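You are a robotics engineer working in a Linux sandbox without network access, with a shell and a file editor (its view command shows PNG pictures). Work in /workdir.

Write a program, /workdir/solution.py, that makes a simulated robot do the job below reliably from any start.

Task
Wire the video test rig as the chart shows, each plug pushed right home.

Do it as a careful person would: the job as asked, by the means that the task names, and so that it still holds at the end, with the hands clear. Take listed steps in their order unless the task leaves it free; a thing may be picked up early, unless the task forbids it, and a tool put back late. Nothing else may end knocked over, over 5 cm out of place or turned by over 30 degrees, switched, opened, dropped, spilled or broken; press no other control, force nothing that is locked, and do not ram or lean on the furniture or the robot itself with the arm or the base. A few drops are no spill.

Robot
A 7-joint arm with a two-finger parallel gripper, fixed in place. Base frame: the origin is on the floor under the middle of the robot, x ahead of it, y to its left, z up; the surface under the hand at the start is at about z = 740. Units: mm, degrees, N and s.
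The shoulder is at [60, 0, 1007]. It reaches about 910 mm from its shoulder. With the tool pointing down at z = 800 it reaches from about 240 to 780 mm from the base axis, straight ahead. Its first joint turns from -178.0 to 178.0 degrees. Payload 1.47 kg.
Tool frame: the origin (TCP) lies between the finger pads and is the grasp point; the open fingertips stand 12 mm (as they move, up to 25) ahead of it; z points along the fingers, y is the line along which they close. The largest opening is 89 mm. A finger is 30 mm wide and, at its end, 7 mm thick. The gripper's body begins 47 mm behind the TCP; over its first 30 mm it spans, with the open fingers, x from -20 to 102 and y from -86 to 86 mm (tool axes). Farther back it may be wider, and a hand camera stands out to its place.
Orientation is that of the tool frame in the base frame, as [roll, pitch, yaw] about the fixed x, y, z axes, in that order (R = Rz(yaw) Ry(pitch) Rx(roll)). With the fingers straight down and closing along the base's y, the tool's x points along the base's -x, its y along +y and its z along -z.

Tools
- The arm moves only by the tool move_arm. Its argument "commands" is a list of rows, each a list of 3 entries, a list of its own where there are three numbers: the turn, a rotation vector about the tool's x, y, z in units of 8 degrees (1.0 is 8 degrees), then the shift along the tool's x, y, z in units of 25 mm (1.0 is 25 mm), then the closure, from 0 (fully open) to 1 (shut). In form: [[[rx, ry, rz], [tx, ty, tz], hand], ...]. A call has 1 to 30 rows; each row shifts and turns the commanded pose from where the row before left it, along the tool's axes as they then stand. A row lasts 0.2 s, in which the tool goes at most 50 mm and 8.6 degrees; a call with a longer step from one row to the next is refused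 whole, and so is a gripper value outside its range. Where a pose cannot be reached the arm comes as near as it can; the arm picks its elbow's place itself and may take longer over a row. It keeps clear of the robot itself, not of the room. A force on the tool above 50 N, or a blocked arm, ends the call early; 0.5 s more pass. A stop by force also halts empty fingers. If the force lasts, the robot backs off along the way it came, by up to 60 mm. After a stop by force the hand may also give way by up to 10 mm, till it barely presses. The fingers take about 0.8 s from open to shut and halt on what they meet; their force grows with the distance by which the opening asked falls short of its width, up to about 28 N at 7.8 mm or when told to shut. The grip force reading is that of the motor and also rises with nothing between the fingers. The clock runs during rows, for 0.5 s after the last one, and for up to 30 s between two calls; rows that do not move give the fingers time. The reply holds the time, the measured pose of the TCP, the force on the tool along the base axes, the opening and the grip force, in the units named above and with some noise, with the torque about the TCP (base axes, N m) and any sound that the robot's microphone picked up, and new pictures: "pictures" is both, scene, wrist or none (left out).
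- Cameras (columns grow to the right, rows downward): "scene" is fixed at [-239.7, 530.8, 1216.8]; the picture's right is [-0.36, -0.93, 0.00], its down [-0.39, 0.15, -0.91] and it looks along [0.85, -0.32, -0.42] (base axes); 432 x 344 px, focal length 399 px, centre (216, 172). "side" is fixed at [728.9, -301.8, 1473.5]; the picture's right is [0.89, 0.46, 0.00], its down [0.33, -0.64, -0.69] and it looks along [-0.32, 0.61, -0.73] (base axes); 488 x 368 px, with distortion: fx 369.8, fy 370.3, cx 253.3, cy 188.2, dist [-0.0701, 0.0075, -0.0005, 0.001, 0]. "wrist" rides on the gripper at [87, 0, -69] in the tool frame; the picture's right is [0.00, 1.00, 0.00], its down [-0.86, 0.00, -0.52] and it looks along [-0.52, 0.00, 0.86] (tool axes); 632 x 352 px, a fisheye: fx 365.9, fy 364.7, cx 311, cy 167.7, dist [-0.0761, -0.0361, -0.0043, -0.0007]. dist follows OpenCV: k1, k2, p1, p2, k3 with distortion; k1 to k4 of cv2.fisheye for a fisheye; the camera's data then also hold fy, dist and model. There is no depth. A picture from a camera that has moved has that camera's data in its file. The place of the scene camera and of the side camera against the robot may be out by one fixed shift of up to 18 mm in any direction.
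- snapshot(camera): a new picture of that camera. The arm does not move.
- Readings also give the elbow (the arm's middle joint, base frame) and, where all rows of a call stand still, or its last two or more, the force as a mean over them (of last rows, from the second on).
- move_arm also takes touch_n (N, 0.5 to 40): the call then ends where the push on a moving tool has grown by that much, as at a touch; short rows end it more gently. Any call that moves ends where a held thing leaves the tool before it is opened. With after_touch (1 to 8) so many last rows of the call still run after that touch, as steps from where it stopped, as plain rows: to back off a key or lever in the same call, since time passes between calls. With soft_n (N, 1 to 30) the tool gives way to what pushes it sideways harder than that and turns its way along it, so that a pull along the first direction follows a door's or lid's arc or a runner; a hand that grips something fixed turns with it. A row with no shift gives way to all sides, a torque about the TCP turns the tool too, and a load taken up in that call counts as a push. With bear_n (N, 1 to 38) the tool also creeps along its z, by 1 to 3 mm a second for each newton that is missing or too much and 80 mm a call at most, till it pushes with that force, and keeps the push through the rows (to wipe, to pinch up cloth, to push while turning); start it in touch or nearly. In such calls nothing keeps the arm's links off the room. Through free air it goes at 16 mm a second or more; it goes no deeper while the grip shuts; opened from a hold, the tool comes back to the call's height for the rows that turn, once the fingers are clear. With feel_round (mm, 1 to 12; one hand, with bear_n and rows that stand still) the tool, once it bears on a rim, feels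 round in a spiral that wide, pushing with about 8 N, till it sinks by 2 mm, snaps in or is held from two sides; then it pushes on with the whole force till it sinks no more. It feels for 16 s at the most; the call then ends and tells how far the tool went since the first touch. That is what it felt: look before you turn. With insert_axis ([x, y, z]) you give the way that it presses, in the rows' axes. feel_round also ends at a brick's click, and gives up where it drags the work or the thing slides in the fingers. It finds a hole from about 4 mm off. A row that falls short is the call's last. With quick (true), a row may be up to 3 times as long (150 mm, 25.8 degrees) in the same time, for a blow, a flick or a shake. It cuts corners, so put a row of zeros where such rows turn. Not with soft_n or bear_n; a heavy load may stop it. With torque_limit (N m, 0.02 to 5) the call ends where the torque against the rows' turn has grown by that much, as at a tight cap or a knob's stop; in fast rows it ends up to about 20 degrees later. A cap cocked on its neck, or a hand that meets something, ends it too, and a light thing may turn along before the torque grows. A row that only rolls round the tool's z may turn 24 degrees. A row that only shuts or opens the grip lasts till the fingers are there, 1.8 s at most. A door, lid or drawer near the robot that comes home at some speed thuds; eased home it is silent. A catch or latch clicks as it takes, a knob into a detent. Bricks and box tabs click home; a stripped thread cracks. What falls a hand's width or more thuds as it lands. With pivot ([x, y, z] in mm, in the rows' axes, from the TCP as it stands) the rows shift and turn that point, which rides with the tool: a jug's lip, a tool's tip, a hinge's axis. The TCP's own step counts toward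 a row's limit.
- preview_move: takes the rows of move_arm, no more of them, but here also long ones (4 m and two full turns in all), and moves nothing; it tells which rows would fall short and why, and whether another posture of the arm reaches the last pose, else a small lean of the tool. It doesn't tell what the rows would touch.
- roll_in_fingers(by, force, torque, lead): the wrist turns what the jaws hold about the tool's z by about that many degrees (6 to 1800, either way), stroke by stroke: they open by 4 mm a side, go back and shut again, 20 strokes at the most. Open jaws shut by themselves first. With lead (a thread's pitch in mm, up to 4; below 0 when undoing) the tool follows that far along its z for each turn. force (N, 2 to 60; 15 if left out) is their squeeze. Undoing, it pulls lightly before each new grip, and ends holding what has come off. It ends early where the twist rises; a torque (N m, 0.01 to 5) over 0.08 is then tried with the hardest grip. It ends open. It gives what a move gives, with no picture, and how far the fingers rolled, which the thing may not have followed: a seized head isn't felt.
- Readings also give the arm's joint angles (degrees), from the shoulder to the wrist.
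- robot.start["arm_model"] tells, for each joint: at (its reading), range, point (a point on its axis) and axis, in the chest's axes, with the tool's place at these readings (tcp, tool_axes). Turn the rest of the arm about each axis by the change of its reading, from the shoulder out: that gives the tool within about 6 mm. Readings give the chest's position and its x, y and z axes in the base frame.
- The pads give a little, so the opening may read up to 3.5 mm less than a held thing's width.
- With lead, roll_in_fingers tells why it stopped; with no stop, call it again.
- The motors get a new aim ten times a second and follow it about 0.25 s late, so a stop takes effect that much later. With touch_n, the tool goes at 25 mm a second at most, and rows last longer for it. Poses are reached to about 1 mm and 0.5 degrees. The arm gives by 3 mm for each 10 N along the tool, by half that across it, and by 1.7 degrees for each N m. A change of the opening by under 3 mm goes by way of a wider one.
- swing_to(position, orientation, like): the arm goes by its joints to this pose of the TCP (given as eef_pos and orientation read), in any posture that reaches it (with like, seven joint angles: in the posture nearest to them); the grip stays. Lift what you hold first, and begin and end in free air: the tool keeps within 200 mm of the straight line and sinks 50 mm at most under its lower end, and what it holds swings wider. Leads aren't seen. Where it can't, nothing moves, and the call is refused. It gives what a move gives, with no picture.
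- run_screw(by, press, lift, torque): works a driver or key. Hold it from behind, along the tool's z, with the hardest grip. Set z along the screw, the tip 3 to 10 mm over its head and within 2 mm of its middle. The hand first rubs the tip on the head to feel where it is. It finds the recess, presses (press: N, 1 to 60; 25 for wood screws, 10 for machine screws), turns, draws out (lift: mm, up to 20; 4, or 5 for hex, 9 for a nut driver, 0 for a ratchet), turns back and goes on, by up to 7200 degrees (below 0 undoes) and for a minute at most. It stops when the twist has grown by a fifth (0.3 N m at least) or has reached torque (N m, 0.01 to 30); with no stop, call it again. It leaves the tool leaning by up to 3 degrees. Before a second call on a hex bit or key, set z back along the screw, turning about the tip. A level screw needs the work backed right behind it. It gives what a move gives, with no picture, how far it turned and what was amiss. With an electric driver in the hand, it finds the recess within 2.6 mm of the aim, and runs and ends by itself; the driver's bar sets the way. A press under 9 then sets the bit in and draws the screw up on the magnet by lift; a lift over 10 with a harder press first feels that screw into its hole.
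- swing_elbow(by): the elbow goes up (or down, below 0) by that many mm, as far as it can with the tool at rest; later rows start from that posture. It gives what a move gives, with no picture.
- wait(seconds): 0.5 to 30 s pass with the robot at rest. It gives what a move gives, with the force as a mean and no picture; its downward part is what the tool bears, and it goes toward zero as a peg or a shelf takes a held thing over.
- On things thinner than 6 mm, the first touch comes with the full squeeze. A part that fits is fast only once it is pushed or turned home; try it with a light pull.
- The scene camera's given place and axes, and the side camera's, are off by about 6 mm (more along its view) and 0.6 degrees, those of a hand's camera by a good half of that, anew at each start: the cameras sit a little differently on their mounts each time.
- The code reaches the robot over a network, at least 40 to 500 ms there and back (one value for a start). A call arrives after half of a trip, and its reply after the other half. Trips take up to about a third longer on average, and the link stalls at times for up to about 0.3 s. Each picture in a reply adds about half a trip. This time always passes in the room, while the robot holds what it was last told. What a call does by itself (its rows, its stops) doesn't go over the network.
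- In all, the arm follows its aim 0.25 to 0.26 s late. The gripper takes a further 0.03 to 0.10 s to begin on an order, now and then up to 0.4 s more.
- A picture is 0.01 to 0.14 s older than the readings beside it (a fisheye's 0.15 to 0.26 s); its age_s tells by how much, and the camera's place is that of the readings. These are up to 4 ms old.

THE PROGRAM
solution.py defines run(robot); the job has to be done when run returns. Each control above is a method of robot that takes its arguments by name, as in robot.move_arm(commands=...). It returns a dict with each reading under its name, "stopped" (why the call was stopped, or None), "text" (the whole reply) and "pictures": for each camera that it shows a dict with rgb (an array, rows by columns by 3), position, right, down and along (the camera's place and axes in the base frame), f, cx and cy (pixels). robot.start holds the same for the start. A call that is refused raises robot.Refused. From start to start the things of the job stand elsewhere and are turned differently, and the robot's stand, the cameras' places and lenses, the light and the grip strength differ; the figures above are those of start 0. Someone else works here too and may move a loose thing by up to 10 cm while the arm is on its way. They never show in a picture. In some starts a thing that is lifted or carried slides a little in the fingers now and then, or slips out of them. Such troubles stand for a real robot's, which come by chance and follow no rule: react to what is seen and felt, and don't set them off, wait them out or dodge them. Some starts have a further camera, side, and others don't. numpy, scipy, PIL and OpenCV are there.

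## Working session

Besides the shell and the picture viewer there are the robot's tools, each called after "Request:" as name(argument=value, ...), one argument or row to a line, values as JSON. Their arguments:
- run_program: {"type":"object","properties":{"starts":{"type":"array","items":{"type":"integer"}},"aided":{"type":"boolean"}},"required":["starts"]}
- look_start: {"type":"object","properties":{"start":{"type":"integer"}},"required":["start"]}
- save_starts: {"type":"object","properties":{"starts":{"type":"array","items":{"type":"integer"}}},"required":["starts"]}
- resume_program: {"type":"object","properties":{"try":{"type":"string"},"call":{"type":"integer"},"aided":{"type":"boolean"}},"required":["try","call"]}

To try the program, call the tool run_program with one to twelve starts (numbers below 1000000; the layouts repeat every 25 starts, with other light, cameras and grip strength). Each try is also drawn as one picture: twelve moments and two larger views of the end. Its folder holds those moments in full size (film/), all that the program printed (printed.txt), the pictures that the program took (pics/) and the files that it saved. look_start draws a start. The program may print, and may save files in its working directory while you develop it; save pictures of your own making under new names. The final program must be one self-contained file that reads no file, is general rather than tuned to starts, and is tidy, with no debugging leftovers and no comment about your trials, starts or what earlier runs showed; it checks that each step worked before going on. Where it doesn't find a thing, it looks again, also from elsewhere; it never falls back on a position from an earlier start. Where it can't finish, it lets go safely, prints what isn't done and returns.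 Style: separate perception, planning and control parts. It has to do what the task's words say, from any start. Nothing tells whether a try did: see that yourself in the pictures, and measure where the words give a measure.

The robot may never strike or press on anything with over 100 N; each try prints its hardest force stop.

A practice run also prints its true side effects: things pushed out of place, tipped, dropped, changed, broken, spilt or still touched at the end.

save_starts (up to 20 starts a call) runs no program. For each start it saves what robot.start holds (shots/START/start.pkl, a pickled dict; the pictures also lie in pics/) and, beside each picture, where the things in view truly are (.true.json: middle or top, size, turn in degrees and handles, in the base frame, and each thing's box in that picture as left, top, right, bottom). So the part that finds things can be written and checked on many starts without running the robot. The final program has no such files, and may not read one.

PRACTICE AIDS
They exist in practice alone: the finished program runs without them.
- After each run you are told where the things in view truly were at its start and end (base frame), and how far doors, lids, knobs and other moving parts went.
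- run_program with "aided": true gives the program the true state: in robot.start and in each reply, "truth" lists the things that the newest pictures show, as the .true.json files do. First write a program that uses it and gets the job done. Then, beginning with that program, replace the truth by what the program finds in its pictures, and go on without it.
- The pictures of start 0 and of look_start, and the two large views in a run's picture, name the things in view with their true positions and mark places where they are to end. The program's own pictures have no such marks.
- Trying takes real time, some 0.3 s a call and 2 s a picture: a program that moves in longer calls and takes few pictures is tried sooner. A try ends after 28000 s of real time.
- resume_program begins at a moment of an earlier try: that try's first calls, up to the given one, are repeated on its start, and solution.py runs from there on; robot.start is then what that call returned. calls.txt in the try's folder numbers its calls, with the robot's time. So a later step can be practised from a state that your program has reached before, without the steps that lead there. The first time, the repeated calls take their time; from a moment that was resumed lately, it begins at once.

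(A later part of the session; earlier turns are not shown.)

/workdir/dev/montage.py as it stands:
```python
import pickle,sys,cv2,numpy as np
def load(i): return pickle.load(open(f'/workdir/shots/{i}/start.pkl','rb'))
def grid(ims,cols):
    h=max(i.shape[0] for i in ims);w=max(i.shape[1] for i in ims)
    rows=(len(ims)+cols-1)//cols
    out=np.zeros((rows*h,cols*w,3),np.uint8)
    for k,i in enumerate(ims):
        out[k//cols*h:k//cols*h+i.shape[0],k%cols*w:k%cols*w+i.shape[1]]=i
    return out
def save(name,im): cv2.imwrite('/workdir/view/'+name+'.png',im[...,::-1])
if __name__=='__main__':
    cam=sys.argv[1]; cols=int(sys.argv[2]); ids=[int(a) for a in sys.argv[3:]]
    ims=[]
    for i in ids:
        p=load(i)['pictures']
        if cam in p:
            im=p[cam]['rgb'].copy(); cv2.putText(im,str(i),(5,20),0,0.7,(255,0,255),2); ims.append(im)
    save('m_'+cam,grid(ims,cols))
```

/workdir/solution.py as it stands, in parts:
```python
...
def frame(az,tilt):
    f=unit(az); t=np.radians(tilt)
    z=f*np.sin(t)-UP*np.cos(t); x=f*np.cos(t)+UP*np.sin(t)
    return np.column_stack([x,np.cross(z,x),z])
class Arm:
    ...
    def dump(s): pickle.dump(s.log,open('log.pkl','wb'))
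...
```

View /workdir/view/z.png

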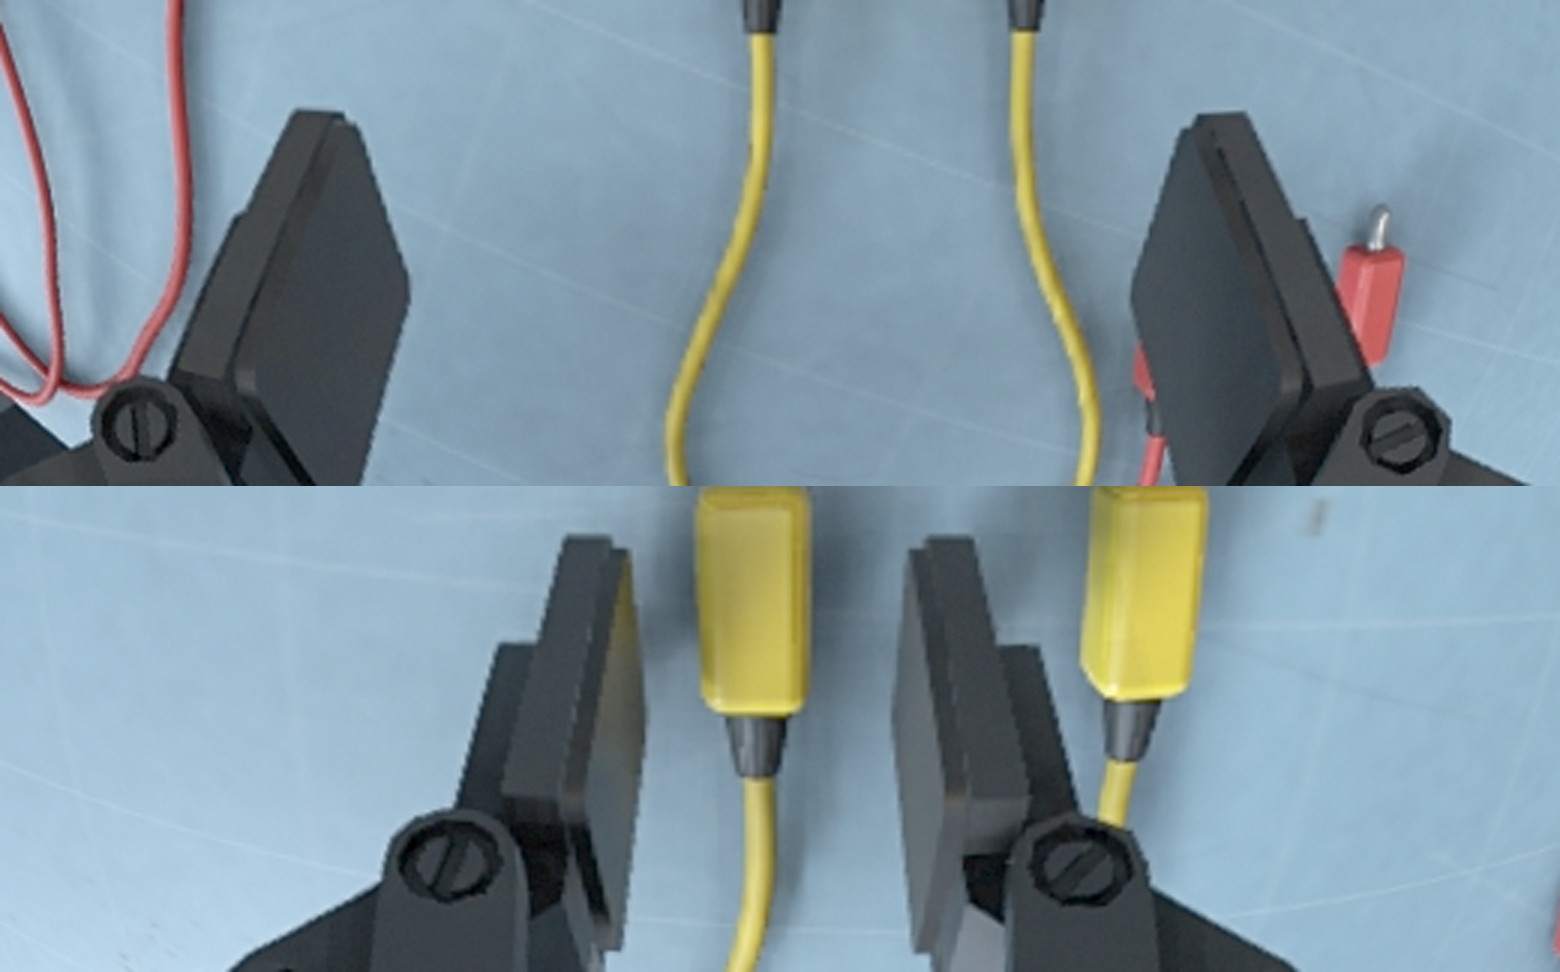

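```bash
mkdir -p /workdir/src && cd /workdir && cat > src/a_head.py <<'EOF'
"""Wire the video test rig as its chart shows.

The hand camera finds the rig, is calibrated on the sockets and the fingertips,
reads the chart and traces the leads.  The plugs then go in one at a time, in an
order that keeps the cables off the plugs that are still loose, and the bench is
surveyed again after every move.  Units: mm, degrees, N.
"""
import itertools
from dataclasses import dataclass, field

import cv2
import numpy as np
from scipy import ndimage
from scipy.optimize import least_squares
from scipy.spatial import cKDTree
from scipy.spatial.transform import Rotation

# =============================================================================
# The hardware
# =============================================================================

RED, YELLOW = 0, 1
COLOUR_NAMES = ("red", "yellow")

BENCH_Z = 740.0
SHOULDER = np.array([60.0, 0.0, 1007.0])

# The rig's sockets from left to right: name, colour, place along the front.
SOCKETS = (
    ("CAMERA VIDEO", YELLOW, 0), ("CAMERA DC IN", RED, 40),
    ("CONTROLLER CAM", YELLOW, 110), ("CONTROLLER DC IN", RED, 150), ("CONTROLLER VTX", YELLOW, 190),
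    ("POWER 5 V", RED, 260), ("POWER 12 V", RED, 300), ("POWER 9 V", RED, 340),
    ("TRANSMITTER VIDEO", YELLOW, 410), ("TRANSMITTER DC IN", RED, 450),
)
SOCKET_NAMES = [name for name, _, _ in SOCKETS]
SOCKET_COLOURS = np.array([colour for _, colour, _ in SOCKETS])
SOCKET_X = np.array([x for _, _, x in SOCKETS], float)
SOCKET_HEIGHT = 42.0
RING_RADIUS = 7.5
MODULE_HEIGHT = 72.0
GREEN_MODULE = np.array([150.0, 30.0, 45.0])
BLUE_MODULE = np.array([430.0, 30.0, 45.0])

PLUG_LENGTH, PLUG_WIDTH = 28.0, 13.0
PIN_LENGTH = (10.0, 14.0)
BOOT_LENGTH = 10.0
CABLE_RADIUS = 2.0

FULL_OPENING = 89.0
FINGER_HALF_WIDTH, FINGER_THICKNESS = 15.0, 7.0
CAMERA_IN_TOOL = np.array([87.0, 0.0, -69.0])
CAMERA_SQUINT = 31.0


def fingertip_reach(opening):
    """How far the fingertips stand ahead of the TCP; the fingers swing on links."""
    return float(np.interp(opening, [0, 14, 22, 31, 45, 67, 89], [25.3, 25.3, 25.1, 24.6, 23.1, 19.0, 12.0]))


# =============================================================================
# Geometry
# =============================================================================

UP = np.array([0.0, 0.0, 1.0])


def direction(azimuth, pitch=0.0):
    """Unit vector(s) with this azimuth, raised by pitch."""
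    a, p = np.broadcast_arrays(np.radians(azimuth), np.radians(pitch))
    return np.stack([np.cos(a) * np.cos(p), np.sin(a) * np.cos(p), np.sin(p)], -1)


def azimuth_of(vector):
    return np.degrees(np.arctan2(vector[..., 1], vector[..., 0]))


def wrap(angle):
    return (angle + 180.0) % 360.0 - 180.0


def turn(rotvec):
    return Rotation.from_rotvec(rotvec, degrees=True).as_matrix()


def grid(*axes):
    """All combinations of the axes' values, as an array of points."""
    return np.stack(np.meshgrid(*axes, indexing="ij"), -1).astype(float)


@dataclass
class Pose:
    """A rigid frame: its origin, and its axes as columns."""
    origin: np.ndarray
    axes: np.ndarray

    def apply(self, points):
        return np.asarray(points, float) @ self.axes.T + self.origin

    def local(self, points):
        return (np.asarray(points, float) - self.origin) @ self.axes

    def __matmul__(self, other):
        return Pose(self.apply(other.origin), self.axes @ other.axes)

    def inverse(self):
        return Pose(-self.origin @ self.axes, self.axes.T)

    def shifted(self, shift):
        return Pose(self.origin + shift, self.axes)


def nudge(six):
    """The pose given by a shift and a rotation vector."""
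    return Pose(np.array(six[:3], float), turn(six[3:]))


def level_pose(x, y, z, yaw):
    return nudge([x, y, z, 0.0, 0.0, yaw])


def tool_axes(azimuth, tilt):
    """Fingers down and leaning towards azimuth by tilt, with the camera on that side."""
    x, z = direction(azimuth, tilt), direction(azimuth, tilt - 90.0)
    return np.column_stack([x, np.cross(z, x), z])


def viewpoint(eye, azimuth, tilt):
    """The tool pose that puts the hand camera at eye."""
    axes = tool_axes(azimuth, tilt)
    return Pose(np.asarray(eye, float) - axes @ CAMERA_IN_TOOL, axes)


# The rig's frame: the origin is on the bench under the first socket, x runs along the
# row of sockets, y into them and z up.  Once the rig is found, all work is done in it.
INWARD = 90.0
SOCKET_PLACES = np.column_stack([SOCKET_X, np.zeros(len(SOCKETS)), np.full(len(SOCKETS), SOCKET_HEIGHT)])


EOF
cat > src/b_camera.py <<'EOF'
# =============================================================================
# Perception: pictures
# =============================================================================

def ramp(value, low, high):
    return np.clip((value - low) / (high - low), 0.0, 1.0)


class View:
    """A picture with its camera; for the hand camera also the tool's pose and the opening."""

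    def __init__(self, picture, tool=None, opening=None):
        self.rgb = picture["rgb"].astype(np.float32)
        axes = np.column_stack([picture["right"], picture["down"], picture["along"]])
        self.pose = Pose(np.array(picture["position"], float), Rotation.from_matrix(axes).as_matrix())
        self.focal = np.array([picture["f"], picture.get("fy", picture["f"])])
        self.centre = np.array([picture["cx"], picture["cy"]])
        self.fisheye = picture.get("model") == "fisheye"
        self.distortion = np.array(picture.get("dist", np.zeros(5)), float)
        self.tool, self.opening = tool, opening
        self.clear = np.ones(self.rgb.shape[:2], np.float32)

    def pixels(self, points, pose=None):
        """Where the points lie in the picture (column, row)."""
        x, y, z = np.moveaxis((pose or self.pose).local(points), -1, 0)
        k = self.distortion
        if self.fisheye:
            radius = np.hypot(x, y) + 1e-9
            angle = np.arctan2(radius, z)
            a2 = np.minimum(angle * angle, 1.3)
            scale = angle * (1 + a2 * (k[0] + a2 * (k[1] + a2 * (k[2] + a2 * k[3])))) / radius
            x, y = x * scale, y * scale
        else:
            x, y = x / np.maximum(z, 1.0), y / np.maximum(z, 1.0)
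            r2 = np.minimum(x * x + y * y, 2.0)
            scale = 1 + r2 * (k[0] + r2 * (k[1] + r2 * k[4]))
            x, y = x * scale, y * scale
        return np.stack([x, y], -1) * self.focal + self.centre

    @staticmethod
    def at(image, pixels):
        """The image's values at these pixels; zero outside it."""
        flat = pixels.reshape(-1, 2).astype(np.float32)
        padded = np.pad(flat, ((0, -len(flat) % 1024), (0, 0))).reshape(-1, 1024, 2)
        values = cv2.remap(image, padded, None, cv2.INTER_LINEAR)
        return values.reshape(-1, *image.shape[2:])[:len(flat)].reshape(pixels.shape[:-1] + image.shape[2:])

    def sample(self, image, points):
        return self.at(image, self.pixels(points))

    def chroma(self):
        """The shares of red, green and blue in each pixel."""
        return np.moveaxis(self.rgb / (self.rgb.sum(-1, keepdims=True) + 25.0), -1, 0)

    def paint(self):
        """Per pixel, how surely it shows red and how surely yellow plastic (0 to 1)."""
        r, g, b = self.chroma()
        red = ramp(r - np.maximum(g, b), 0.04, 0.20) * ramp((r - g) - 1.5 * (g - b), 0.0, 0.08)
        yellow = ramp(np.minimum(r, g) - b, 0.06, 0.20) * ramp((g - b) - 1.7 * (r - g), 0.0, 0.06)
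        return np.stack([red, yellow], -1)


# =============================================================================
# Perception: the rig and the hand camera's seat
# =============================================================================

def spot_rig(views):
    """A rough pose of the rig from its green and its blue module, or None."""
    cell = 6.0
    steps = np.arange(-950, 951, cell)
    places = grid(steps + SHOULDER[0], steps, [BENCH_Z + GREEN_MODULE[2]])[:, :, 0]
    total, seen = np.zeros(places.shape[:2] + (2,)), np.zeros(places.shape[:2])
    for view in views:
        r, g, b = view.chroma()
        tints = np.stack([ramp(g - np.maximum(r, b), 0.04, 0.10), ramp(b - g, 0.17, 0.25)], -1)
        pixels = view.pixels(places)
        total += view.at(tints, pixels)
        seen += view.at(view.clear, pixels)
    share = ndimage.uniform_filter(total / np.maximum(seen, 0.7 * len(views))[..., None], (11, 11, 0))
    cells = np.argwhere(share[..., 0] > 0.2)
    if not len(cells):
        return None
    yaws = np.arange(-180, 180, 1.0)
    partners = cells[:, None] + direction(yaws)[:, :2] * (BLUE_MODULE[0] - GREEN_MODULE[0]) / cell
    score = ndimage.map_coordinates(share[..., 1], np.moveaxis(partners, -1, 0), order=1)
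    score *= share[cells[:, 0], cells[:, 1], 0][:, None]
    greens = places[cells[:, 0], cells[:, 1]]
    outward = (greens - SHOULDER) * [1, 1, 0]
    score *= (outward @ direction(yaws + INWARD).T > 200) & (np.linalg.norm(outward, axis=1) < 850)[:, None]
    best, yaw = np.unravel_index(score.argmax(), score.shape)
    if score[best, yaw] < 0.08:
        return None
    return level_pose(*greens[best], yaws[yaw]) @ Pose(-GREEN_MODULE, np.eye(3))


def match_socket_row(view, rig, reach):
    """The rig pose, within reach of the given one, that puts the sockets on rings of their colour."""
    paint = cv2.GaussianBlur(view.paint(), (0, 0), 2.0)
    middle = SOCKET_PLACES.mean(0) * [1, 1, 0]
    shifts = grid(np.arange(-reach, reach + 1, 2.0), np.arange(-reach, reach + 1, 1.5), [0]).reshape(-1, 3)
    own = np.eye(2)[SOCKET_COLOURS]
    best = (-np.inf, rig)
    for yaw in np.arange(-reach / 5, reach / 5 + 0.1, 0.4):
        turned = rig @ level_pose(*middle, yaw) @ level_pose(*-middle, 0.0)
        places = SOCKET_PLACES + shifts[:, None]
        on, left, right = ((view.sample(paint, turned.apply(places + [dx, 0, 0])) * own).sum(-1)
                           for dx in (0, -17, 17))
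        score = np.minimum(on - np.maximum(left, right), 0.45).sum(-1) + 0.05 * on.sum(-1)
        if score.max() > best[0]:
            best = (score.max(), turned @ level_pose(*shifts[score.argmax()], 0.0))
    return best[1]


def socket_rings(view, rig):
    """The pixels of the middles of the socket rings that the view shows, by socket."""
    cell = 0.25
    steps = np.arange(-18, 18.1, cell)
    patch = grid(steps, [0], steps)[:, 0]
    radius = np.linalg.norm(patch, axis=-1)[26:-26, 26:-26]
    template = ramp(RING_RADIUS - radius, -0.8, 0.8) * (0.3 + 0.7 * ramp(radius, 1.5, 3.5))
    r, g, b = np.moveaxis(view.rgb, -1, 0)
    contrast = (r - g, (r + g) / 2 - b)
    found = {}
    for socket, place in enumerate(SOCKET_PLACES):
        pixels = view.pixels(rig.apply(place + patch))
        if view.at(view.clear, pixels[26:-26, 26:-26]).min() < 0.99:
            continue
        face = view.at(contrast[SOCKET_COLOURS[socket]], pixels)
        match = cv2.matchTemplate(face, template.astype(np.float32), cv2.TM_CCOEFF_NORMED)
        i, j = np.unravel_index(match.argmax(), match.shape)
        if match[i, j] > 0.7 and 0 < min(i, j) and max(i, j) < len(match) - 1:
            found[socket] = pixels[i + 26, j + 26]
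    return found


def fingertip_outline(opening):
    """Points on the fingertips' outline and the outward direction at each, in the tool's frame."""
    tip, outer = fingertip_reach(opening), opening / 2 + FINGER_THICKNESS
    points, normals = [], []
    for side in (-1, 1):
        for inset in (1.2, 2.0, 2.8, 3.6):
            points.append([FINGER_HALF_WIDTH, side * (outer - inset), tip])
            normals.append([0.8, 0, 0.6])
        for back in (2, 5, 8, 11):
            points.append([FINGER_HALF_WIDTH, side * outer, tip - back])
            normals.append([0, side, 0])
    return np.array(points), np.array(normals, float)


def fingertip_edges(view):
    """The fingertips' outline as the view shows it: points, their pixels and the edges' normals."""
    points, normals = fingertip_outline(view.opening)
    along = np.where(normals[:, 1:2] == 0, [0, 1, 0], [0, 0, 1])
    pixels, outside, onward = (view.pixels(view.tool.apply(points + d)) for d in (0, normals, along))
    across = (onward - pixels)[:, ::-1] * [1, -1]
    across *= (np.sign((across * (outside - pixels)).sum(1)) / np.linalg.norm(across, axis=1))[:, None]
    light = view.rgb.mean(-1)
    soft = np.log(cv2.GaussianBlur(light, (0, 0), 1.0) + 10)
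    shifts = grid(np.arange(-30, 31), np.arange(-30, 31)).reshape(-1, 1, 2)
    for finger in (points[:, 1] < 0, points[:, 1] > 0):
        trial = pixels[finger] + shifts
        step = view.at(soft, trial + 2 * across[finger]) - view.at(soft, trial - 2 * across[finger])
        pixels[finger] += shifts[(step.mean(1) + step.min(1)).argmax(), 0]
    offsets = np.arange(-4, 4.1, 0.25)
    profiles = view.at(light, pixels[:, None] + offsets[:, None] * across[:, None])
    dark, bright = profiles[:, :3].mean(1), profiles[:, -3:].mean(1)
    inside = (profiles < ((dark + bright) / 2)[:, None]).mean(1)
    pixels += ((inside - 0.5) * 0.25 * len(offsets))[:, None] * across
    good = bright > 1.4 * dark + 5
    return view.tool.apply(points[good]), pixels[good], across[good]


def calibrate(rig, sightings, finger_views):
    """Fit the rig's pose and the hand camera's true seat to socket rings and fingertip edges.

    Gives the rig's pose, the correction of the camera's reported pose and the typical misfit in pixels.
    """
    edges = [(view, *fingertip_edges(view)) for view in finger_views]

    def ring_errors(x):
        fitted, seat, wobble = rig @ level_pose(*x[:4]), nudge(x[4:10]), x[10:].reshape(-1, 3)
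        return np.concatenate([
            (view.pixels(fitted.apply(SOCKET_PLACES[list(rings)]), view.pose.shifted(shift) @ seat)
             - np.array(list(rings.values()))).ravel()
            for (view, rings), shift in zip(sightings, wobble)])

    def errors(x):
        seat = nudge(x[4:10])
        fingers = [((view.pixels(points, view.pose @ seat) - pixels) * across).sum(1) / 1.5
                   for view, points, pixels, across in edges]
        return np.concatenate([ring_errors(x) / 0.4, *fingers, x[4:7] / 5.0, x[7:10] / 0.5, x[10:] / 0.3])

    x = least_squares(errors, np.zeros(10 + 3 * len(sightings)), loss="soft_l1", f_scale=2.0).x
    return rig @ level_pose(*x[:4]), nudge(x[4:10]), float(np.median(np.abs(ring_errors(x))))


EOF
cat > src/f_control.py <<'EOF'
# =============================================================================
# Control
# =============================================================================

class Trouble(Exception):
    """A step did not go as it should."""


class Arm:
    """Moves the tool through poses given in a working frame, and takes pictures in that frame."""

    MAX_ROWS = 30
    TURN_UNIT, SHIFT_UNIT = 8.0, 25.0

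    def __init__(self, robot):
        self.robot = robot
        self.frame = nudge(np.zeros(6))
        self.camera_seat = nudge(np.zeros(6))
        self.reply = robot.start
        self.aim = self._measured()
        self.closure = float(np.clip(1 - self.opening / FULL_OPENING, 0, 1))

    def _measured(self):
        axes = Rotation.from_euler("xyz", self.reply["orientation"], degrees=True).as_matrix()
        return Pose(np.array(self.reply["eef_pos"], float), axes)

    @property
    def pose(self):
        return self.frame.inverse() @ self._measured()

    @property
    def opening(self):
        return self.reply["opening"]

    @property
    def force(self):
        return np.array(self.reply.get("mean force", self.reply["wrist_force"])) @ self.frame.axes

    def _rest(self, count):
        return [[[0, 0, 0], [0, 0, 0], self.closure]] * count

    def _rows(self, poses, step):
        """Rows that lead from the commanded pose through the poses in straight lines."""
        rows, here = [], self.aim
        for pose in poses:
            leg = here.inverse() @ self.frame @ pose
            spin = Rotation.from_matrix(leg.axes).as_rotvec(degrees=True)
            count = int(np.ceil(max(np.linalg.norm(leg.origin) / step, np.linalg.norm(spin) / self.TURN_UNIT, 1)))
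            for k in range(count):
                shift = leg.origin @ turn(spin * k / count) / count
                rows.append([(spin / count / self.TURN_UNIT).tolist(), (shift / self.SHIFT_UNIT).tolist(),
                             self.closure])
            here = self.frame @ pose
        return rows

    def _send(self, rows, **options):
        """One call of move_arm; tells whether all its rows ran as asked."""
        self.reply = self.robot.move_arm(commands=rows, **options)
        done = not self.reply["stopped"] and "out of reach" not in self.reply["text"]
        if not done:
            self.aim = self._measured()
        return done

    def move(self, *poses, step=40.0, rest=0, picture=False, **options):
        """Go through the poses; tells whether the tool got there."""
        rows = self._rows(poses, step) + self._rest(max(rest, int(picture)))
        while len(rows) > self.MAX_ROWS:
            if not self._send(rows[:self.MAX_ROWS - 5], **options):
                return False
            rows = rows[self.MAX_ROWS - 5:]
        if not self._send(rows, pictures="wrist" if picture else "none", **options):
            return False
        self.aim = self.frame @ poses[-1]
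        return True

    def swing(self, pose):
        """Go to a pose high over the bench by the joints, ending with the elbow up."""
        target = self.frame @ pose
        bearing = float(azimuth_of(target.origin - SHOULDER))
        roll = float(wrap(bearing - azimuth_of(target.axes[:, 0])))
        orientation = Rotation.from_matrix(target.axes).as_euler("xyz", degrees=True)
        try:
            self.reply = self.robot.swing_to(position=target.origin.tolist(), orientation=orientation.tolist(),
                                             like=[bearing, 0, 0, 110, 0, 55, roll])
        except self.robot.Refused:
            return False
        self.aim = self._measured()
        return not self.reply["stopped"]

    def set_opening(self, opening, picture=False):
        self.closure = float(np.clip(1 - opening / FULL_OPENING, 0, 1))
        self._send(self._rest(1), pictures="wrist" if picture else "none")

    def view(self):
        """The hand camera's picture from where the tool stands."""
        if "wrist" not in self.reply["pictures"]:
            self._send(self._rest(1), pictures="wrist")
        view = View(self.reply["pictures"]["wrist"], self.pose, self.opening)
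        view.pose = self.frame.inverse() @ view.pose @ self.camera_seat
        return view

    def look(self, pose):
        """A picture from this pose in free air, or from as near to it as the arm gets."""
        if not self.move(pose, picture=True) and not self.reply["stopped"]:
            self.swing(pose)
        return self.view()

    def room_views(self):
        """New pictures of the fixed cameras, in the base frame."""
        names = [name for name in self.robot.start["pictures"] if name != "wrist"]
        return [View(self.robot.snapshot(camera=name)["pictures"][name]) for name in names]


EOF
cat > dev/recorder.py <<'EOF'


# ---- development recorder (not part of the final program) ----
_run = run
NOTES = []
def run(robot):
    import pickle, contextlib, traceback, sys
    log = [("start", {}, robot.start)]
    class Proxy:
        start = robot.start
        Refused = robot.Refused
        def __getattr__(self, name):
            def call(**kw):
                try:
                    r = getattr(robot, name)(**kw)
                except robot.Refused as e:
                    log.append((name, kw, {"refused": str(e)})); raise
                log.append((name, kw, r)); return r
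            return call
    class Out:
        def __init__(s): s.f = open("out.txt", "w"); s.new = True; s.last = ""
        def write(s, t):
            if s.new and t.strip(): s.f.write("[%d] " % (len(log) - 1)); s.last = ""
            s.f.write(t); s.last += t; s.new = t.endswith("\n")
        def flush(s): s.f.flush()
    out = Out()
    try:
        with contextlib.redirect_stdout(out):
            _run(Proxy())
    finally:
        out.flush()
        pickle.dump(log, open("log.pkl", "wb"))
        print(out.last[:200])
EOF
cat > dev/task_gather.py <<'EOF'
def run(robot):
    arm = Arm(robot)
    rig = spot_rig([View(p) for n, p in robot.start["pictures"].items() if n != "wrist"])
    arm.swing(rig @ viewpoint([225, -90, 430], 90, 15))
    arm.view()
    arm.look(rig @ viewpoint([225, -130, 330], 90, 38))
    arm.look(rig @ viewpoint([225, -60, 230], 90, 12))
    arm.set_opening(20, True)
    arm.look(rig @ viewpoint([0, -130, 230], 170, 10))
    arm.look(rig @ viewpoint([200, -130, 230], 170, 10))
    arm.look(rig @ viewpoint([250, -130, 230], 10, 10))
    arm.look(rig @ viewpoint([450, -130, 230], 10, 10))
    arm.look(rig @ viewpoint([300, 0, 450], 90, 50))
    arm.look(rig @ viewpoint([150, 0, 450], 90, 50))
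    arm.set_opening(89)
    for x in (0, 225, 450):
        arm.look(rig @ viewpoint([x, -50, 310], 90, 18))
    for x in (470, 310, 140, -20):
        arm.look(rig @ viewpoint([x, -170, 330], 90, 24))
    arm.set_opening(14)
    p = Pose(np.array([225., -38, 50]), tool_axes(90, 10))
    arm.move(p.shifted(UP*100), p)
    arm.move(p.shifted(UP*-30), step=1.5, touch_n=3)
    print(arm.pose.origin)
    arm.move(p.shifted(UP*100))
EOF
cat > build.sh <<'EOF'
#!/bin/bash
# usage: build.sh final | dev | <task file>
cd /workdir
case "$1" in
 final) cat src/*.py > solution.py;;
 dev) cat src/*.py dev/recorder.py > solution.py;;
 lib) ;;
 *) cat src/*.py "$1" dev/recorder.py > solution.py;;
esac
cat src/*.py > dev/sol.py
python3 -m py_compile solution.py dev/sol.py
EOF
chmod +x build.sh; ./build.sh dev/task_gather.py; python3 - <<'EOF'
import sys,json,time; sys.path.insert(0,'dev')
from montage import load
from sol import *
for i in list(range(27))+[50]:
    p=load(i)['pictures']; out=[]
    for names in (['scene'],['scene','side'],['scene','side','wrist']):
        r=spot_rig([View(p[n]) for n in names])
        out.append(None if r is None else (*np.round(r.apply([225,0,0])[:2]).astype(int).tolist(),round(azimuth_of(r.axes[:,1]))))
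    print(i,*out)
EOF
```

```text
0 (577, 352, 37) (563, 341, 40) (563, 335, 40)
1 (588, 410, 45) (583, 408, 41) (587, 407, 40)
2 (564, 412, 36) (559, 396, 41) (544, 413, 39)
3 (538, 377, 39) (539, 377, 40) (529, 376, 37)
4 (534, 404, 45) (540, 404, 45) (531, 409, 43)
5 (687, 310, 38) (669, 322, 38) (659, 317, 40)
6 (609, 297, 34) (615, 304, 38) (615, 304, 38)
7 None None None
8 (605, 281, 40) (605, 293, 40) (596, 300, 42)
9 (653, 341, 40) (652, 335, 39) (647, 335, 40)
10 (559, 298, 37) (551, 287, 40) (551, 281, 40)
11 (637, 244, 37) (639, 238, 38) (637, 244, 37)
12 (511, 396, 41) (517, 396, 41) (515, 401, 40)
13 (622, 321, 35) (615, 316, 38) (603, 301, 43)
14 (600, 338, 32) (603, 333, 34) (587, 323, 40)
15 (596, 429, 33) (553, 414, 41) (553, 414, 41)
16 (549, 429, 34) (547, 418, 37) (543, 418, 38)
17 (568, 335, 39) (545, 359, 40) (542, 354, 42)
18 (599, 281, 40) (599, 281, 40) (599, 287, 40)
19 (594, 302, 45) (603, 289, 43) (603, 283, 43)
20 None None (604, 299, 39)
21 None (621, 280, 38) (605, 287, 40)
22 (665, 314, 31) (666, 298, 36) (661, 298, 37)
23 (638, 342, 42) (656, 312, 42) (670, 305, 39)
24 (689, 260, 31) (681, 261, 34) (676, 249, 35)
25 (529, 348, 41) (535, 330, 41) (536, 330, 42)
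26 (560, 435, 33) (553, 424, 37) (541, 420, 41)
50 (570, 340, 36) (570, 340, 36) (565, 340, 37)
```

```bash
cd /workdir && python3 - <<'EOF'
s=open('src/b_camera.py').read()
a=s.index('def spot_rig'); b=s.index('def socket_rings')
s=s[:a]+'''def likely_bearing(views):
    """The azimuth, from the shoulder, in which the bench shows the most red and yellow."""
    bearings = np.arange(-120.0, 120.0, 0.4)
    places = np.arange(350.0, 800.0, 4.0)[:, None] * direction(bearings)[:, None] + [*SHOULDER[:2], BENCH_Z + 5]
    paint = sum(view.sample(view.paint(), places).sum((1, 2)) for view in views)
    return float(bearings[ndimage.gaussian_filter1d(paint, 50, mode="constant").argmax()])


def socket_contrast(view):
    """Per pixel, how much redder and how much yellower than grey it is."""
    r, g, b = np.moveaxis(view.rgb, -1, 0)
    return np.stack([r - g, (r + g) / 2 - b], -1) / np.percentile(view.rgb.mean(-1), 75)


def find_socket_row(view):
    """The rig's pose from a picture of its row of sockets, or None."""
    contrast = cv2.GaussianBlur(socket_contrast(view), (0, 0), 1.2)
    cell = 2.0
    steps = np.arange(-450, 451, cell)
    plane = grid(steps + view.pose.origin[0], steps + view.pose.origin[1], [BENCH_Z + SOCKET_HEIGHT])[:, :, 0]
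    yellow = view.sample(contrast[..., YELLOW] - contrast[..., RED], plane)
    spots = cv2.GaussianBlur(yellow, (0, 0), 2.0) - cv2.GaussianBlur(yellow, (0, 0), 6.0)
    peaks = (spots == ndimage.maximum_filter(spots, 11)) & (spots > 0.1) & (yellow > 0.05)
    peaks = plane[peaks][np.argsort(-spots[peaks])[:30]]
    own = np.eye(2)[SOCKET_COLOURS]

    def rings_shown(rig):
        on, left, right = ((view.sample(contrast, rig.apply(SOCKET_PLACES + [dx, 0, 0])) * own).sum(-1)
                           for dx in (0, -17, 17))
        return ramp(on - np.maximum(left, right), 0.03, 0.25).sum() + 0.1 * on.sum()

    guesses = []
    for first, last in itertools.combinations(np.flatnonzero(SOCKET_COLOURS == YELLOW), 2):
        span = SOCKET_X[last] - SOCKET_X[first]
        for a, b in itertools.permutations(peaks, 2):
            if span > 150 and abs(np.linalg.norm(b - a) - span) < 4 + 0.04 * span:
                guesses.append(level_pose(*(a + b) / 2, azimuth_of(b - a))
                               @ level_pose(*-SOCKET_PLACES[[first, last]].mean(0), 0.0))
    best = max(guesses, key=rings_shown, default=None)
    return best if best is not None and rings_shown(best) > 6.0 else None


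'''+s[b:]
s=s.replace('''    r, g, b = np.moveaxis(view.rgb, -1, 0)
    contrast = (r - g, (r + g) / 2 - b)
    found = {}''','''    contrast = socket_contrast(view)
    found = {}''').replace("face = view.at(contrast[SOCKET_COLOURS[socket]], pixels)","face = view.at(contrast, pixels)[..., SOCKET_COLOURS[socket]]")
open('src/b_camera.py','w').write(s)
s=open('dev/task_gather.py').read()
a=s.index('    rig = spot'); b=s.index('    arm.look(rig @ viewpoint([225, -130, 330]')
s=s[:a]+'''    bearing = likely_bearing([View(p) for n, p in robot.start["pictures"].items() if n != "wrist"])
    print(bearing)
    for radius in (440, 380, 500):
        arm.swing(viewpoint([*SHOULDER[:2], BENCH_Z + 420] + radius * direction(bearing), bearing, 40))
        rig = find_socket_row(arm.view())
        print(radius, rig is not None)
        if rig is not None: break
'''+s[b:]
s=s.replace("    print(arm.pose.origin)","    print(arm.pose.origin)").replace("    p = Pose(np.array([225., -38, 50]), tool_axes(90, 10))","    p = rig @ Pose(np.array([-110., -38, 45]), tool_axes(90, 10))")
open('dev/task_gather.py','w').write(s)
EOF
./build.sh dev/task_gather.py; python3 - <<'EOF'
import sys,json,time,pickle; sys.path.insert(0,'dev')
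from montage import load
from sol import *
o=[]
for i in list(range(27))+[50]:
    p=load(i)['pictures']
    r=find_socket_row(View(p['wrist']))
    o.append((i,round(likely_bearing([View(p['scene'])])),round(likely_bearing([View(p['scene']),View(p['side'])])),None if r is None else (*np.round(r.apply([225,0,0])[:2]).astype(int).tolist(),round(azimuth_of(r.axes[:,1])))))
print(o)
for n in (0,25,50,75,100,125):
    log=pickle.load(open(f'runs/005_start{n}/log.pkl','rb')); v=View(log[2][1]['pictures']['wrist'])
    t=time.time(); r=find_socket_row(v); print(n,np.round(r.origin),azimuth_of(r.axes[:,1]).round(1),list(socket_rings(v,r)),round(time.time()-t,2))
EOF
```

```text
[(0, 34, 32, (556, 334, 45)), (1, 44, 42, (654, 305, -136)), (2, 44, 43, (545, 408, 45)), (3, 36, 34, None), (4, 39, 36, (554, 405, 45)), (5, 31, 29, (660, 305, 45)), (6, 32, 32, (588, 306, 46)), (7, 12, 10, None), (8, 24, 24, (593, 305, 45)), (9, 31, 30, None), (10, 26, 27, (547, 254, 45)), (11, 13, 12, None), (12, 44, 43, (506, 375, 44)), (13, 31, 31, (588, 312, 45)), (14, 34, 34, (583, 303, 45)), (15, 44, 42, None), (16, 41, 40, (554, 410, 45)), (17, 33, 36, (546, 339, 45)), (18, 26, 22, (588, 306, 45)), (19, 25, 24, (617, 271, 44)), (20, 30, 25, (591, 300, 45)), (21, 32, 30, (619, 273, 45)), (22, 26, 23, (656, 305, 45)), (23, 32, 30, (665, 308, 45)), (24, 19, 20, (657, 230, 45)), (25, 34, 31, (551, 343, 45)), (26, 46, 45, (553, 408, 45)), (50, 30, 30, (549, 339, 45))]
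0 [392. 503. 740.] 44.7 [0, 1, 2, 3, 4, 5, 6, 7, 8, 9] 0.1
25 [396. 499. 740.] 45.4 [0, 1, 2, 3, 4, 5, 6, 7, 8, 9] 0.08
50 [391. 504. 740.] 45.4 [0, 1, 2, 3, 4, 5, 6, 7, 8, 9] 0.09
75 [392. 497. 740.] 45.2 [0, 1, 2, 3, 4, 5, 6, 7, 8, 9] 0.08
100 [389. 495. 740.] 45.2 [0, 1, 2, 3, 4, 5, 6, 7, 8] 0.08
125 [400. 505. 740.] 44.5 [0, 1, 2, 3, 4, 5, 6, 7, 8, 9] 0.09
```

```bash
cd /workdir && python3 - <<'EOF'
s=open('src/b_camera.py').read()
s=s.replace("    best = max(guesses, key=rings_shown, default=None)","    facing = [rig for rig in guesses if rig.local(view.pose.origin)[1] < -30]\n    best = max(facing, key=rings_shown, default=None)")
open('src/b_camera.py','w').write(s)
EOF
./build.sh dev/task_gather.py
```

```text
(no output)
```

Request:
run_program(
  starts=[1,7,10,12,13,17,21,23],
  aided=true,
)

```text
start 1: the program ran to its end; ended at 49 s after 23 calls; force stops 0; side effects: none; picture: runs/006_start1/film.png
truly, at the start (base frame, mm): yellow video lead middle [243.0, 384.0, 743.0]; yellow video plug middle [286.0, 486.0, 746.0], turned -35.0 degrees; yellow video plug middle [325.0, 459.0, 746.0], turned -35.0 degrees; red power lead middle [336.0, 379.0, 744.0]; red power plug middle [399.0, 483.0, 746.0], turned -37.0 degrees; red power plug middle [425.0, 426.0, 746.0], turned -47.0 degrees; red power lead middle [421.0, 315.0, 743.0]; red power plug middle [518.0, 363.0, 746.0], turned -75.0 degrees; red power plug middle [531.0, 317.0, 746.0], turned -76.0 degrees; yellow video lead middle [542.0, 129.0, 743.0]; yellow video plug middle [579.0, 238.0, 746.0], turned -30.0 degrees; yellow video plug middle [615.0, 207.0, 746.0], turned -30.0 degrees; red power lead middle [613.0, 82.0, 744.0]; red power plug middle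 [663.0, 173.0, 746.0], turned -45.0 degrees; red power plug middle [706.0, 148.0, 746.0], turned -43.0 degrees
truly, at the end (base frame, mm): yellow video lead middle [243.0, 384.0, 743.0]; yellow video plug middle [286.0, 486.0, 746.0], turned -35.0 degrees; yellow video plug middle [325.0, 459.0, 746.0], turned -35.0 degrees; red power lead middle [336.0, 379.0, 744.0]; red power plug middle [399.0, 483.0, 746.0], turned -37.0 degrees; red power plug middle [425.0, 426.0, 746.0], turned -47.0 degrees; red power lead middle [421.0, 315.0, 743.0]; red power plug middle [518.0, 363.0, 746.0], turned -75.0 degrees; red power plug middle [531.0, 317.0, 746.0], turned -76.0 degrees; yellow video lead middle [542.0, 129.0, 743.0]; yellow video plug middle [579.0, 238.0, 746.0], turned -30.0 degrees; yellow video plug middle [615.0, 207.0, 746.0], turned -30.0 degrees; red power lead middle [613.0, 82.0, 744.0]; red power plug middle [663.0, 173.0, 746.0], turned -45.0 degrees; red power plug middle [706.0, 148.0, 746.0], turned -43.0 degrees; wiring chart middle [675.0, 633.0, 873.0], turned -41.0 degrees
[294.9 628.9 767.5]

start 7: the program ran to its end; ended at 49 s after 23 calls; force stops 0; side effects: none; picture: runs/006_start7/film.png
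truly, at the start (base frame, mm): yellow video lead middle [254.0, 358.0, 743.0]; yellow video plug middle [351.0, 413.0, 746.0], turned -73.0 degrees; yellow video plug middle [365.0, 368.0, 746.0], turned -73.0 degrees; red power lead middle [424.0, 221.0, 743.0]; red power plug middle [430.0, 330.0, 746.0], turned -16.0 degrees; red power plug middle [476.0, 317.0, 746.0], turned -16.0 degrees; red power lead middle [538.0, 131.0, 744.0]; red power plug middle [538.0, 239.0, 746.0], turned -12.0 degrees; red power plug middle [585.0, 229.0, 746.0], turned -12.0 degrees; yellow video lead middle [545.0, 62.0, 743.0]; yellow video plug middle [619.0, 145.0, 747.0], turned -55.0 degrees; yellow video plug middle [648.0, 106.0, 746.0], turned -54.0 degrees; red power lead middle [571.0, -68.0, 742.0]; red power plug middle [631.0, 23.0, 746.0], turned -46.0 degrees; red power plug middle [664.0, -12.0, 746.0], turned -46.0 degrees
truly, at the end (base frame, mm): yellow video lead middle [254.0, 358.0, 743.0]; yellow video plug middle [351.0, 413.0, 746.0], turned -73.0 degrees; yellow video plug middle [365.0, 368.0, 746.0], turned -73.0 degrees; red power lead middle [424.0, 221.0, 743.0]; red power plug middle [430.0, 330.0, 746.0], turned -16.0 degrees; red power plug middle [476.0, 317.0, 746.0], turned -16.0 degrees; red power lead middle [538.0, 131.0, 744.0]; red power plug middle [538.0, 239.0, 746.0], turned -12.0 degrees; red power plug middle [585.0, 229.0, 746.0], turned -12.0 degrees; yellow video lead middle [545.0, 62.0, 743.0]; yellow video plug middle [619.0, 145.0, 747.0], turned -55.0 degrees; yellow video plug middle [648.0, 106.0, 746.0], turned -54.0 degrees; red power lead middle [571.0, -68.0, 742.0]; red power plug middle [631.0, 23.0, 746.0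], turned -46.0 degrees; red power plug middle [664.0, -12.0, 746.0], turned -46.0 degrees; top deck middle [-22.0, 725.0, 756.0], turned -45.0 degrees
[329.7 521.  767.7]

start 10: the program ran to its end; ended at 53 s after 23 calls; force stops 0; side effects: none; picture: runs/006_start10/film.png
truly, at the start (base frame, mm): yellow video lead middle [214.0, 374.0, 743.0]; yellow video plug middle [298.0, 447.0, 746.0], turned -62.0 degrees; yellow video plug middle [321.0, 404.0, 746.0], turned -62.0 degrees; red power lead middle [275.0, 243.0, 743.0]; red power plug middle [361.0, 309.0, 746.0], turned -65.0 degrees; red power plug middle [381.0, 265.0, 746.0], turned -65.0 degrees; red power lead middle [457.0, 115.0, 746.0]; red power plug middle [450.0, 230.0, 747.0], turned -8.0 degrees; red power plug middle [501.0, 210.0, 747.0], turned -7.0 degrees; yellow video lead middle [451.0, 128.0, 743.0]; yellow video plug middle [547.0, 183.0, 746.0], turned -72.0 degrees; yellow video plug middle [561.0, 137.0, 746.0], turned -74.0 degrees; red power lead middle [571.0, -121.0, 743.0]; red power plug middle [602.0, -16.0, 746.0], turned -30.0 degrees; red power plug middle [644.0, -40.0, 746.0], turned -30.0 degrees
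truly, at the end (base frame, mm): yellow video lead middle [214.0, 374.0, 743.0]; yellow video plug middle [298.0, 447.0, 746.0], turned -62.0 degrees; yellow video plug middle [321.0, 404.0, 746.0], turned -62.0 degrees; red power lead middle [275.0, 243.0, 743.0]; red power plug middle [361.0, 309.0, 746.0], turned -65.0 degrees; red power plug middle [381.0, 265.0, 746.0], turned -65.0 degrees; red power lead middle [457.0, 115.0, 746.0]; red power plug middle [450.0, 230.0, 747.0], turned -8.0 degrees; red power plug middle [501.0, 210.0, 747.0], turned -7.0 degrees; yellow video lead middle [451.0, 128.0, 743.0]; yellow video plug middle [547.0, 183.0, 746.0], turned -72.0 degrees; yellow video plug middle [561.0, 137.0, 746.0], turned -74.0 degrees; red power lead middle [571.0, -121.0, 743.0]; red power plug middle [602.0, -16.0, 746.0], turned -30.0 degrees; red power plug middle [644.0, -40.0, 746.0], turned -30.0 degrees; top deck middle [-57.0, 690.0, 756.0], turned -45.0 degrees
[289.6 486.  767.4]

start 12: the program ran to its end; ended at 50 s after 23 calls; force stops 0; side effects: none; picture: runs/006_start12/film.png
truly, at the start (base frame, mm): yellow video lead middle [212.0, 337.0, 744.0]; yellow video plug middle [232.0, 457.0, 746.0], turned -20.0 degrees; yellow video plug middle [269.0, 419.0, 746.0], turned -18.0 degrees; red power lead middle [281.0, 280.0, 745.0]; red power plug middle [335.0, 369.0, 747.0], turned -46.0 degrees; red power plug middle [376.0, 343.0, 747.0], turned -46.0 degrees; red power lead middle [379.0, 284.0, 743.0]; red power plug middle [431.0, 380.0, 746.0], turned -41.0 degrees; red power plug middle [467.0, 348.0, 746.0], turned -42.0 degrees; yellow video lead middle [412.0, 148.0, 743.0]; yellow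 video plug middle [479.0, 236.0, 746.0], turned -50.0 degrees; yellow video plug middle [510.0, 200.0, 746.0], turned -50.0 degrees; red power lead middle [532.0, 137.0, 743.0]; red power plug middle [596.0, 225.0, 746.0], turned -49.0 degrees; red power plug middle [628.0, 188.0, 746.0], turned -49.0 degrees
truly, at the end (base frame, mm): yellow video lead middle [212.0, 337.0, 744.0]; yellow video plug middle [232.0, 457.0, 746.0], turned -20.0 degrees; yellow video plug middle [269.0, 419.0, 746.0], turned -18.0 degrees; red power lead middle [281.0, 280.0, 745.0]; red power plug middle [335.0, 369.0, 747.0], turned -46.0 degrees; red power plug middle [376.0, 343.0, 747.0], turned -46.0 degrees; red power lead middle [379.0, 284.0, 743.0]; red power plug middle [431.0, 380.0, 746.0], turned -41.0 degrees; red power plug middle [467.0, 348.0, 746.0], turned -42.0 degrees; yellow video lead middle [412.0, 148.0, 743.0]; yellow video plug middle [479.0, 236.0, 746.0], turned -50.0 degrees; yellow video plug middle [510.0, 200.0, 746.0], turned -50.0 degrees; red power lead middle [532.0, 137.0, 743.0]; red power plug middle [596.0, 225.0, 746.0], turned -49.0 degrees; red power plug middle [628.0, 188.0, 746.0], turned -49.0 degrees; top deck middle [-92.0, 796.0, 756.0], turned -45.0 degrees
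[257.1 591.2 767.4]

start 13: the program ran to its end; ended at 51 s after 23 calls; force stops 0; side effects: none; picture: runs/006_start13/film.png
truly, at the start (base frame, mm): yellow video lead middle [295.0, 303.0, 744.0]; yellow video plug middle [322.0, 413.0, 746.0], turned -26.0 degrees; yellow video plug middle [367.0, 387.0, 747.0], turned -28.0 degrees; red power lead middle [349.0, 327.0, 743.0]; red power plug middle [449.0, 368.0, 746.0], turned -79.0 degrees; red power plug middle [458.0, 321.0, 746.0], turned -80.0 degrees; red power lead middle [430.0, 173.0, 744.0]; red power plug middle [489.0, 262.0, 746.0], turned -44.0 degrees; red power plug middle [525.0, 230.0, 746.0], turned -49.0 degrees; yellow video lead middle [485.0, 168.0, 743.0]; yellow video plug middle [588.0, 227.0, 746.0], turned -72.0 degrees; yellow video plug middle [589.0, 171.0, 746.0], turned -69.0 degrees; red power lead middle [597.0, -19.0, 743.0]; red power plug middle [631.0, 84.0, 746.0], turned -31.0 degrees; red power plug middle [672.0, 60.0, 746.0], turned -31.0 degrees
truly, at the end (base frame, mm): yellow video lead middle [295.0, 303.0, 744.0]; yellow video plug middle [322.0, 413.0, 746.0], turned -26.0 degrees; yellow video plug middle [367.0, 387.0, 747.0], turned -28.0 degrees; red power lead middle [349.0, 327.0, 743.0]; red power plug middle [449.0, 368.0, 746.0], turned -79.0 degrees; red power plug middle [458.0, 321.0, 746.0], turned -80.0 degrees; red power lead middle [430.0, 173.0, 744.0]; red power plug middle [489.0, 262.0, 746.0], turned -44.0 degrees; red power plug middle [525.0, 230.0, 746.0], turned -49.0 degrees; yellow video lead middle [485.0, 168.0, 743.0]; yellow video plug middle [588.0, 227.0, 746.0], turned -72.0 degrees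; yellow video plug middle [589.0, 171.0, 746.0], turned -69.0 degrees; red power lead middle [597.0, -19.0, 743.0]; red power plug middle [631.0, 84.0, 746.0], turned -31.0 degrees; red power plug middle [672.0, 60.0, 746.0], turned -31.0 degrees; top deck middle [-21.0, 725.0, 756.0], turned -45.0 degrees
[332.2 510.1 767.4]

start 17: the program ran to its end; ended at 60 s after 23 calls; force stops 0; side effects: none; picture: runs/006_start17/film.png
truly, at the start (base frame, mm): yellow video lead middle [340.0, 335.0, 745.0]; yellow video plug middle [334.0, 446.0, 746.0], turned -7.0 degrees; yellow video plug middle [380.0, 440.0, 746.0], turned -11.0 degrees; red power lead middle [345.0, 321.0, 744.0]; red power plug middle [422.0, 394.0, 747.0], turned -60.0 degrees; red power plug middle [452.0, 356.0, 747.0], turned -62.0 degrees; red power lead middle [417.0, 163.0, 743.0]; red power plug middle [457.0, 265.0, 746.0], turned -34.0 degrees; red power plug middle [496.0, 238.0, 746.0], turned -34.0 degrees; yellow video lead middle [517.0, 80.0, 743.0]; yellow video plug middle [560.0, 186.0, 746.0], turned -33.0 degrees; yellow video plug middle [595.0, 153.0, 746.0], turned -33.0 degrees; red power lead middle [595.0, 23.0, 743.0]; red power plug middle [610.0, 116.0, 746.0], turned -31.0 degrees; red power plug middle [682.0, 116.0, 746.0], turned -40.0 degrees; wiring chart middle [665.0, 573.0, 873.0], turned -52.0 degrees
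truly, at the end (base frame, mm): yellow video lead middle [340.0, 335.0, 745.0]; yellow video plug middle [334.0, 446.0, 746.0], turned -7.0 degrees; yellow video plug middle [380.0, 440.0, 746.0], turned -11.0 degrees; red power lead middle [345.0, 321.0, 744.0]; red power plug middle [422.0, 394.0, 747.0], turned -60.0 degrees; red power plug middle [452.0, 356.0, 747.0], turned -62.0 degrees; red power lead middle [417.0, 163.0, 743.0]; red power plug middle [457.0, 265.0, 746.0], turned -34.0 degrees; red power plug middle [496.0, 238.0, 746.0], turned -34.0 degrees; yellow video lead middle [517.0, 80.0, 743.0]; yellow video plug middle [560.0, 186.0, 746.0], turned -33.0 degrees; yellow video plug middle [595.0, 153.0, 746.0], turned -33.0 degrees; red power lead middle [595.0, 23.0, 743.0]; red power plug middle [610.0, 116.0, 746.0], turned -31.0 degrees; red power plug middle [682.0, 116.0, 746.0], turned -40.0 degrees; wiring chart middle [665.0, 573.0, 873.0], turned -52.0 degrees
[290.  556.3 767.6]

start 21: the program ran to its end; ended at 51 s after 23 calls; force stops 0; side effects: none; picture: runs/006_start21/film.png
truly, at the start (base frame, mm): yellow video lead middle [306.0, 360.0, 743.0]; yellow video plug middle [347.0, 464.0, 746.0], turned -34.0 degrees; yellow video plug middle [387.0, 436.0, 746.0], turned -34.0 degrees; red power lead middle [356.0, 198.0, 744.0]; red power plug middle [419.0, 302.0, 746.0], turned -39.0 degrees; red power plug middle [427.0, 256.0, 747.0], turned -29.0 degrees; red power lead middle [441.0, 178.0, 743.0]; red power plug middle [521.0, 250.0, 746.0], turned -57.0 degrees; red power plug middle [546.0, 211.0, 746.0], turned -61.0 degrees; yellow video lead middle [588.0, 34.0, 743.0]; yellow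 video plug middle [641.0, 132.0, 746.0], turned -41.0 degrees; yellow video plug middle [677.0, 100.0, 746.0], turned -41.0 degrees; red power lead middle [713.0, -49.0, 743.0]; red power plug middle [727.0, 59.0, 746.0], turned -20.0 degrees; red power plug middle [772.0, 42.0, 746.0], turned -20.0 degrees; wiring chart middle [748.0, 485.0, 873.0], turned -48.0 degrees
truly, at the end (base frame, mm): yellow video lead middle [306.0, 361.0, 743.0]; yellow video plug middle [349.0, 462.0, 746.0], turned -38.0 degrees; yellow video plug middle [387.0, 436.0, 746.0], turned -34.0 degrees; red power lead middle [356.0, 198.0, 744.0]; red power plug middle [419.0, 302.0, 746.0], turned -39.0 degrees; red power plug middle [427.0, 256.0, 747.0], turned -29.0 degrees; red power lead middle [441.0, 178.0, 743.0]; red power plug middle [521.0, 250.0, 746.0], turned -57.0 degrees; red power plug middle [546.0, 211.0, 746.0], turned -61.0 degrees; yellow video lead middle [588.0, 34.0, 743.0]; yellow video plug middle [641.0, 132.0, 746.0], turned -41.0 degrees; yellow video plug middle [677.0, 100.0, 746.0], turned -41.0 degrees; red power lead middle [713.0, -49.0, 743.0]; red power plug middle [727.0, 59.0, 746.0], turned -20.0 degrees; red power plug middle [772.0, 42.0, 746.0], turned -20.0 degrees; wiring chart middle [748.0, 485.0, 873.0], turned -48.0 degrees
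[367.5 478.3 767.5]

start 23: the program ran to its end; ended at 50 s after 23 calls; force stops 0; side effects: none; picture: runs/006_start23/film.png
truly, at the start (base frame, mm): yellow video lead middle [413.0, 312.0, 743.0]; yellow video plug middle [403.0, 420.0, 746.0], turned -12.0 degrees; yellow video plug middle [455.0, 418.0, 746.0], turned -10.0 degrees; red power lead middle [431.0, 282.0, 745.0]; red power plug middle [518.0, 349.0, 747.0], turned -62.0 degrees; red power plug middle [534.0, 309.0, 746.0], turned -64.0 degrees; red power lead middle [558.0, 150.0, 743.0]; red power plug middle [612.0, 244.0, 746.0], turned -42.0 degrees; red power plug middle [648.0, 212.0, 746.0], turned -44.0 degrees; yellow video lead middle [607.0, 72.0, 743.0]; yellow video plug middle [656.0, 172.0, 746.0], turned -36.0 degrees; yellow video plug middle [693.0, 142.0, 746.0], turned -40.0 degrees; red power lead middle [756.0, -41.0, 743.0]; red power plug middle [762.0, 68.0, 746.0], turned -16.0 degrees; red power plug middle [808.0, 55.0, 746.0], turned -16.0 degrees
truly, at the end (base frame, mm): yellow video lead middle [413.0, 312.0, 743.0]; yellow video plug middle [403.0, 420.0, 746.0], turned -12.0 degrees; yellow video plug middle [455.0, 418.0, 746.0], turned -10.0 degrees; red power lead middle [431.0, 282.0, 745.0]; red power plug middle [518.0, 349.0, 747.0], turned -62.0 degrees; red power plug middle [534.0, 309.0, 746.0], turned -64.0 degrees; red power lead middle [558.0, 150.0, 743.0]; red power plug middle [612.0, 244.0, 746.0], turned -42.0 degrees; red power plug middle [648.0, 212.0, 746.0], turned -44.0 degrees; yellow video lead middle [607.0, 72.0, 743.0]; yellow video plug middle [656.0, 172.0, 746.0], turned -36.0 degrees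; yellow video plug middle [693.0, 142.0, 746.0], turned -40.0 degrees; red power lead middle [756.0, -41.0, 743.0]; red power plug middle [762.0, 68.0, 746.0], turned -16.0 degrees; red power plug middle [808.0, 55.0, 746.0], turned -16.0 degrees; wiring chart middle [791.0, 555.0, 873.0], turned -44.0 degrees
[396.6 518.9 767.4]
```

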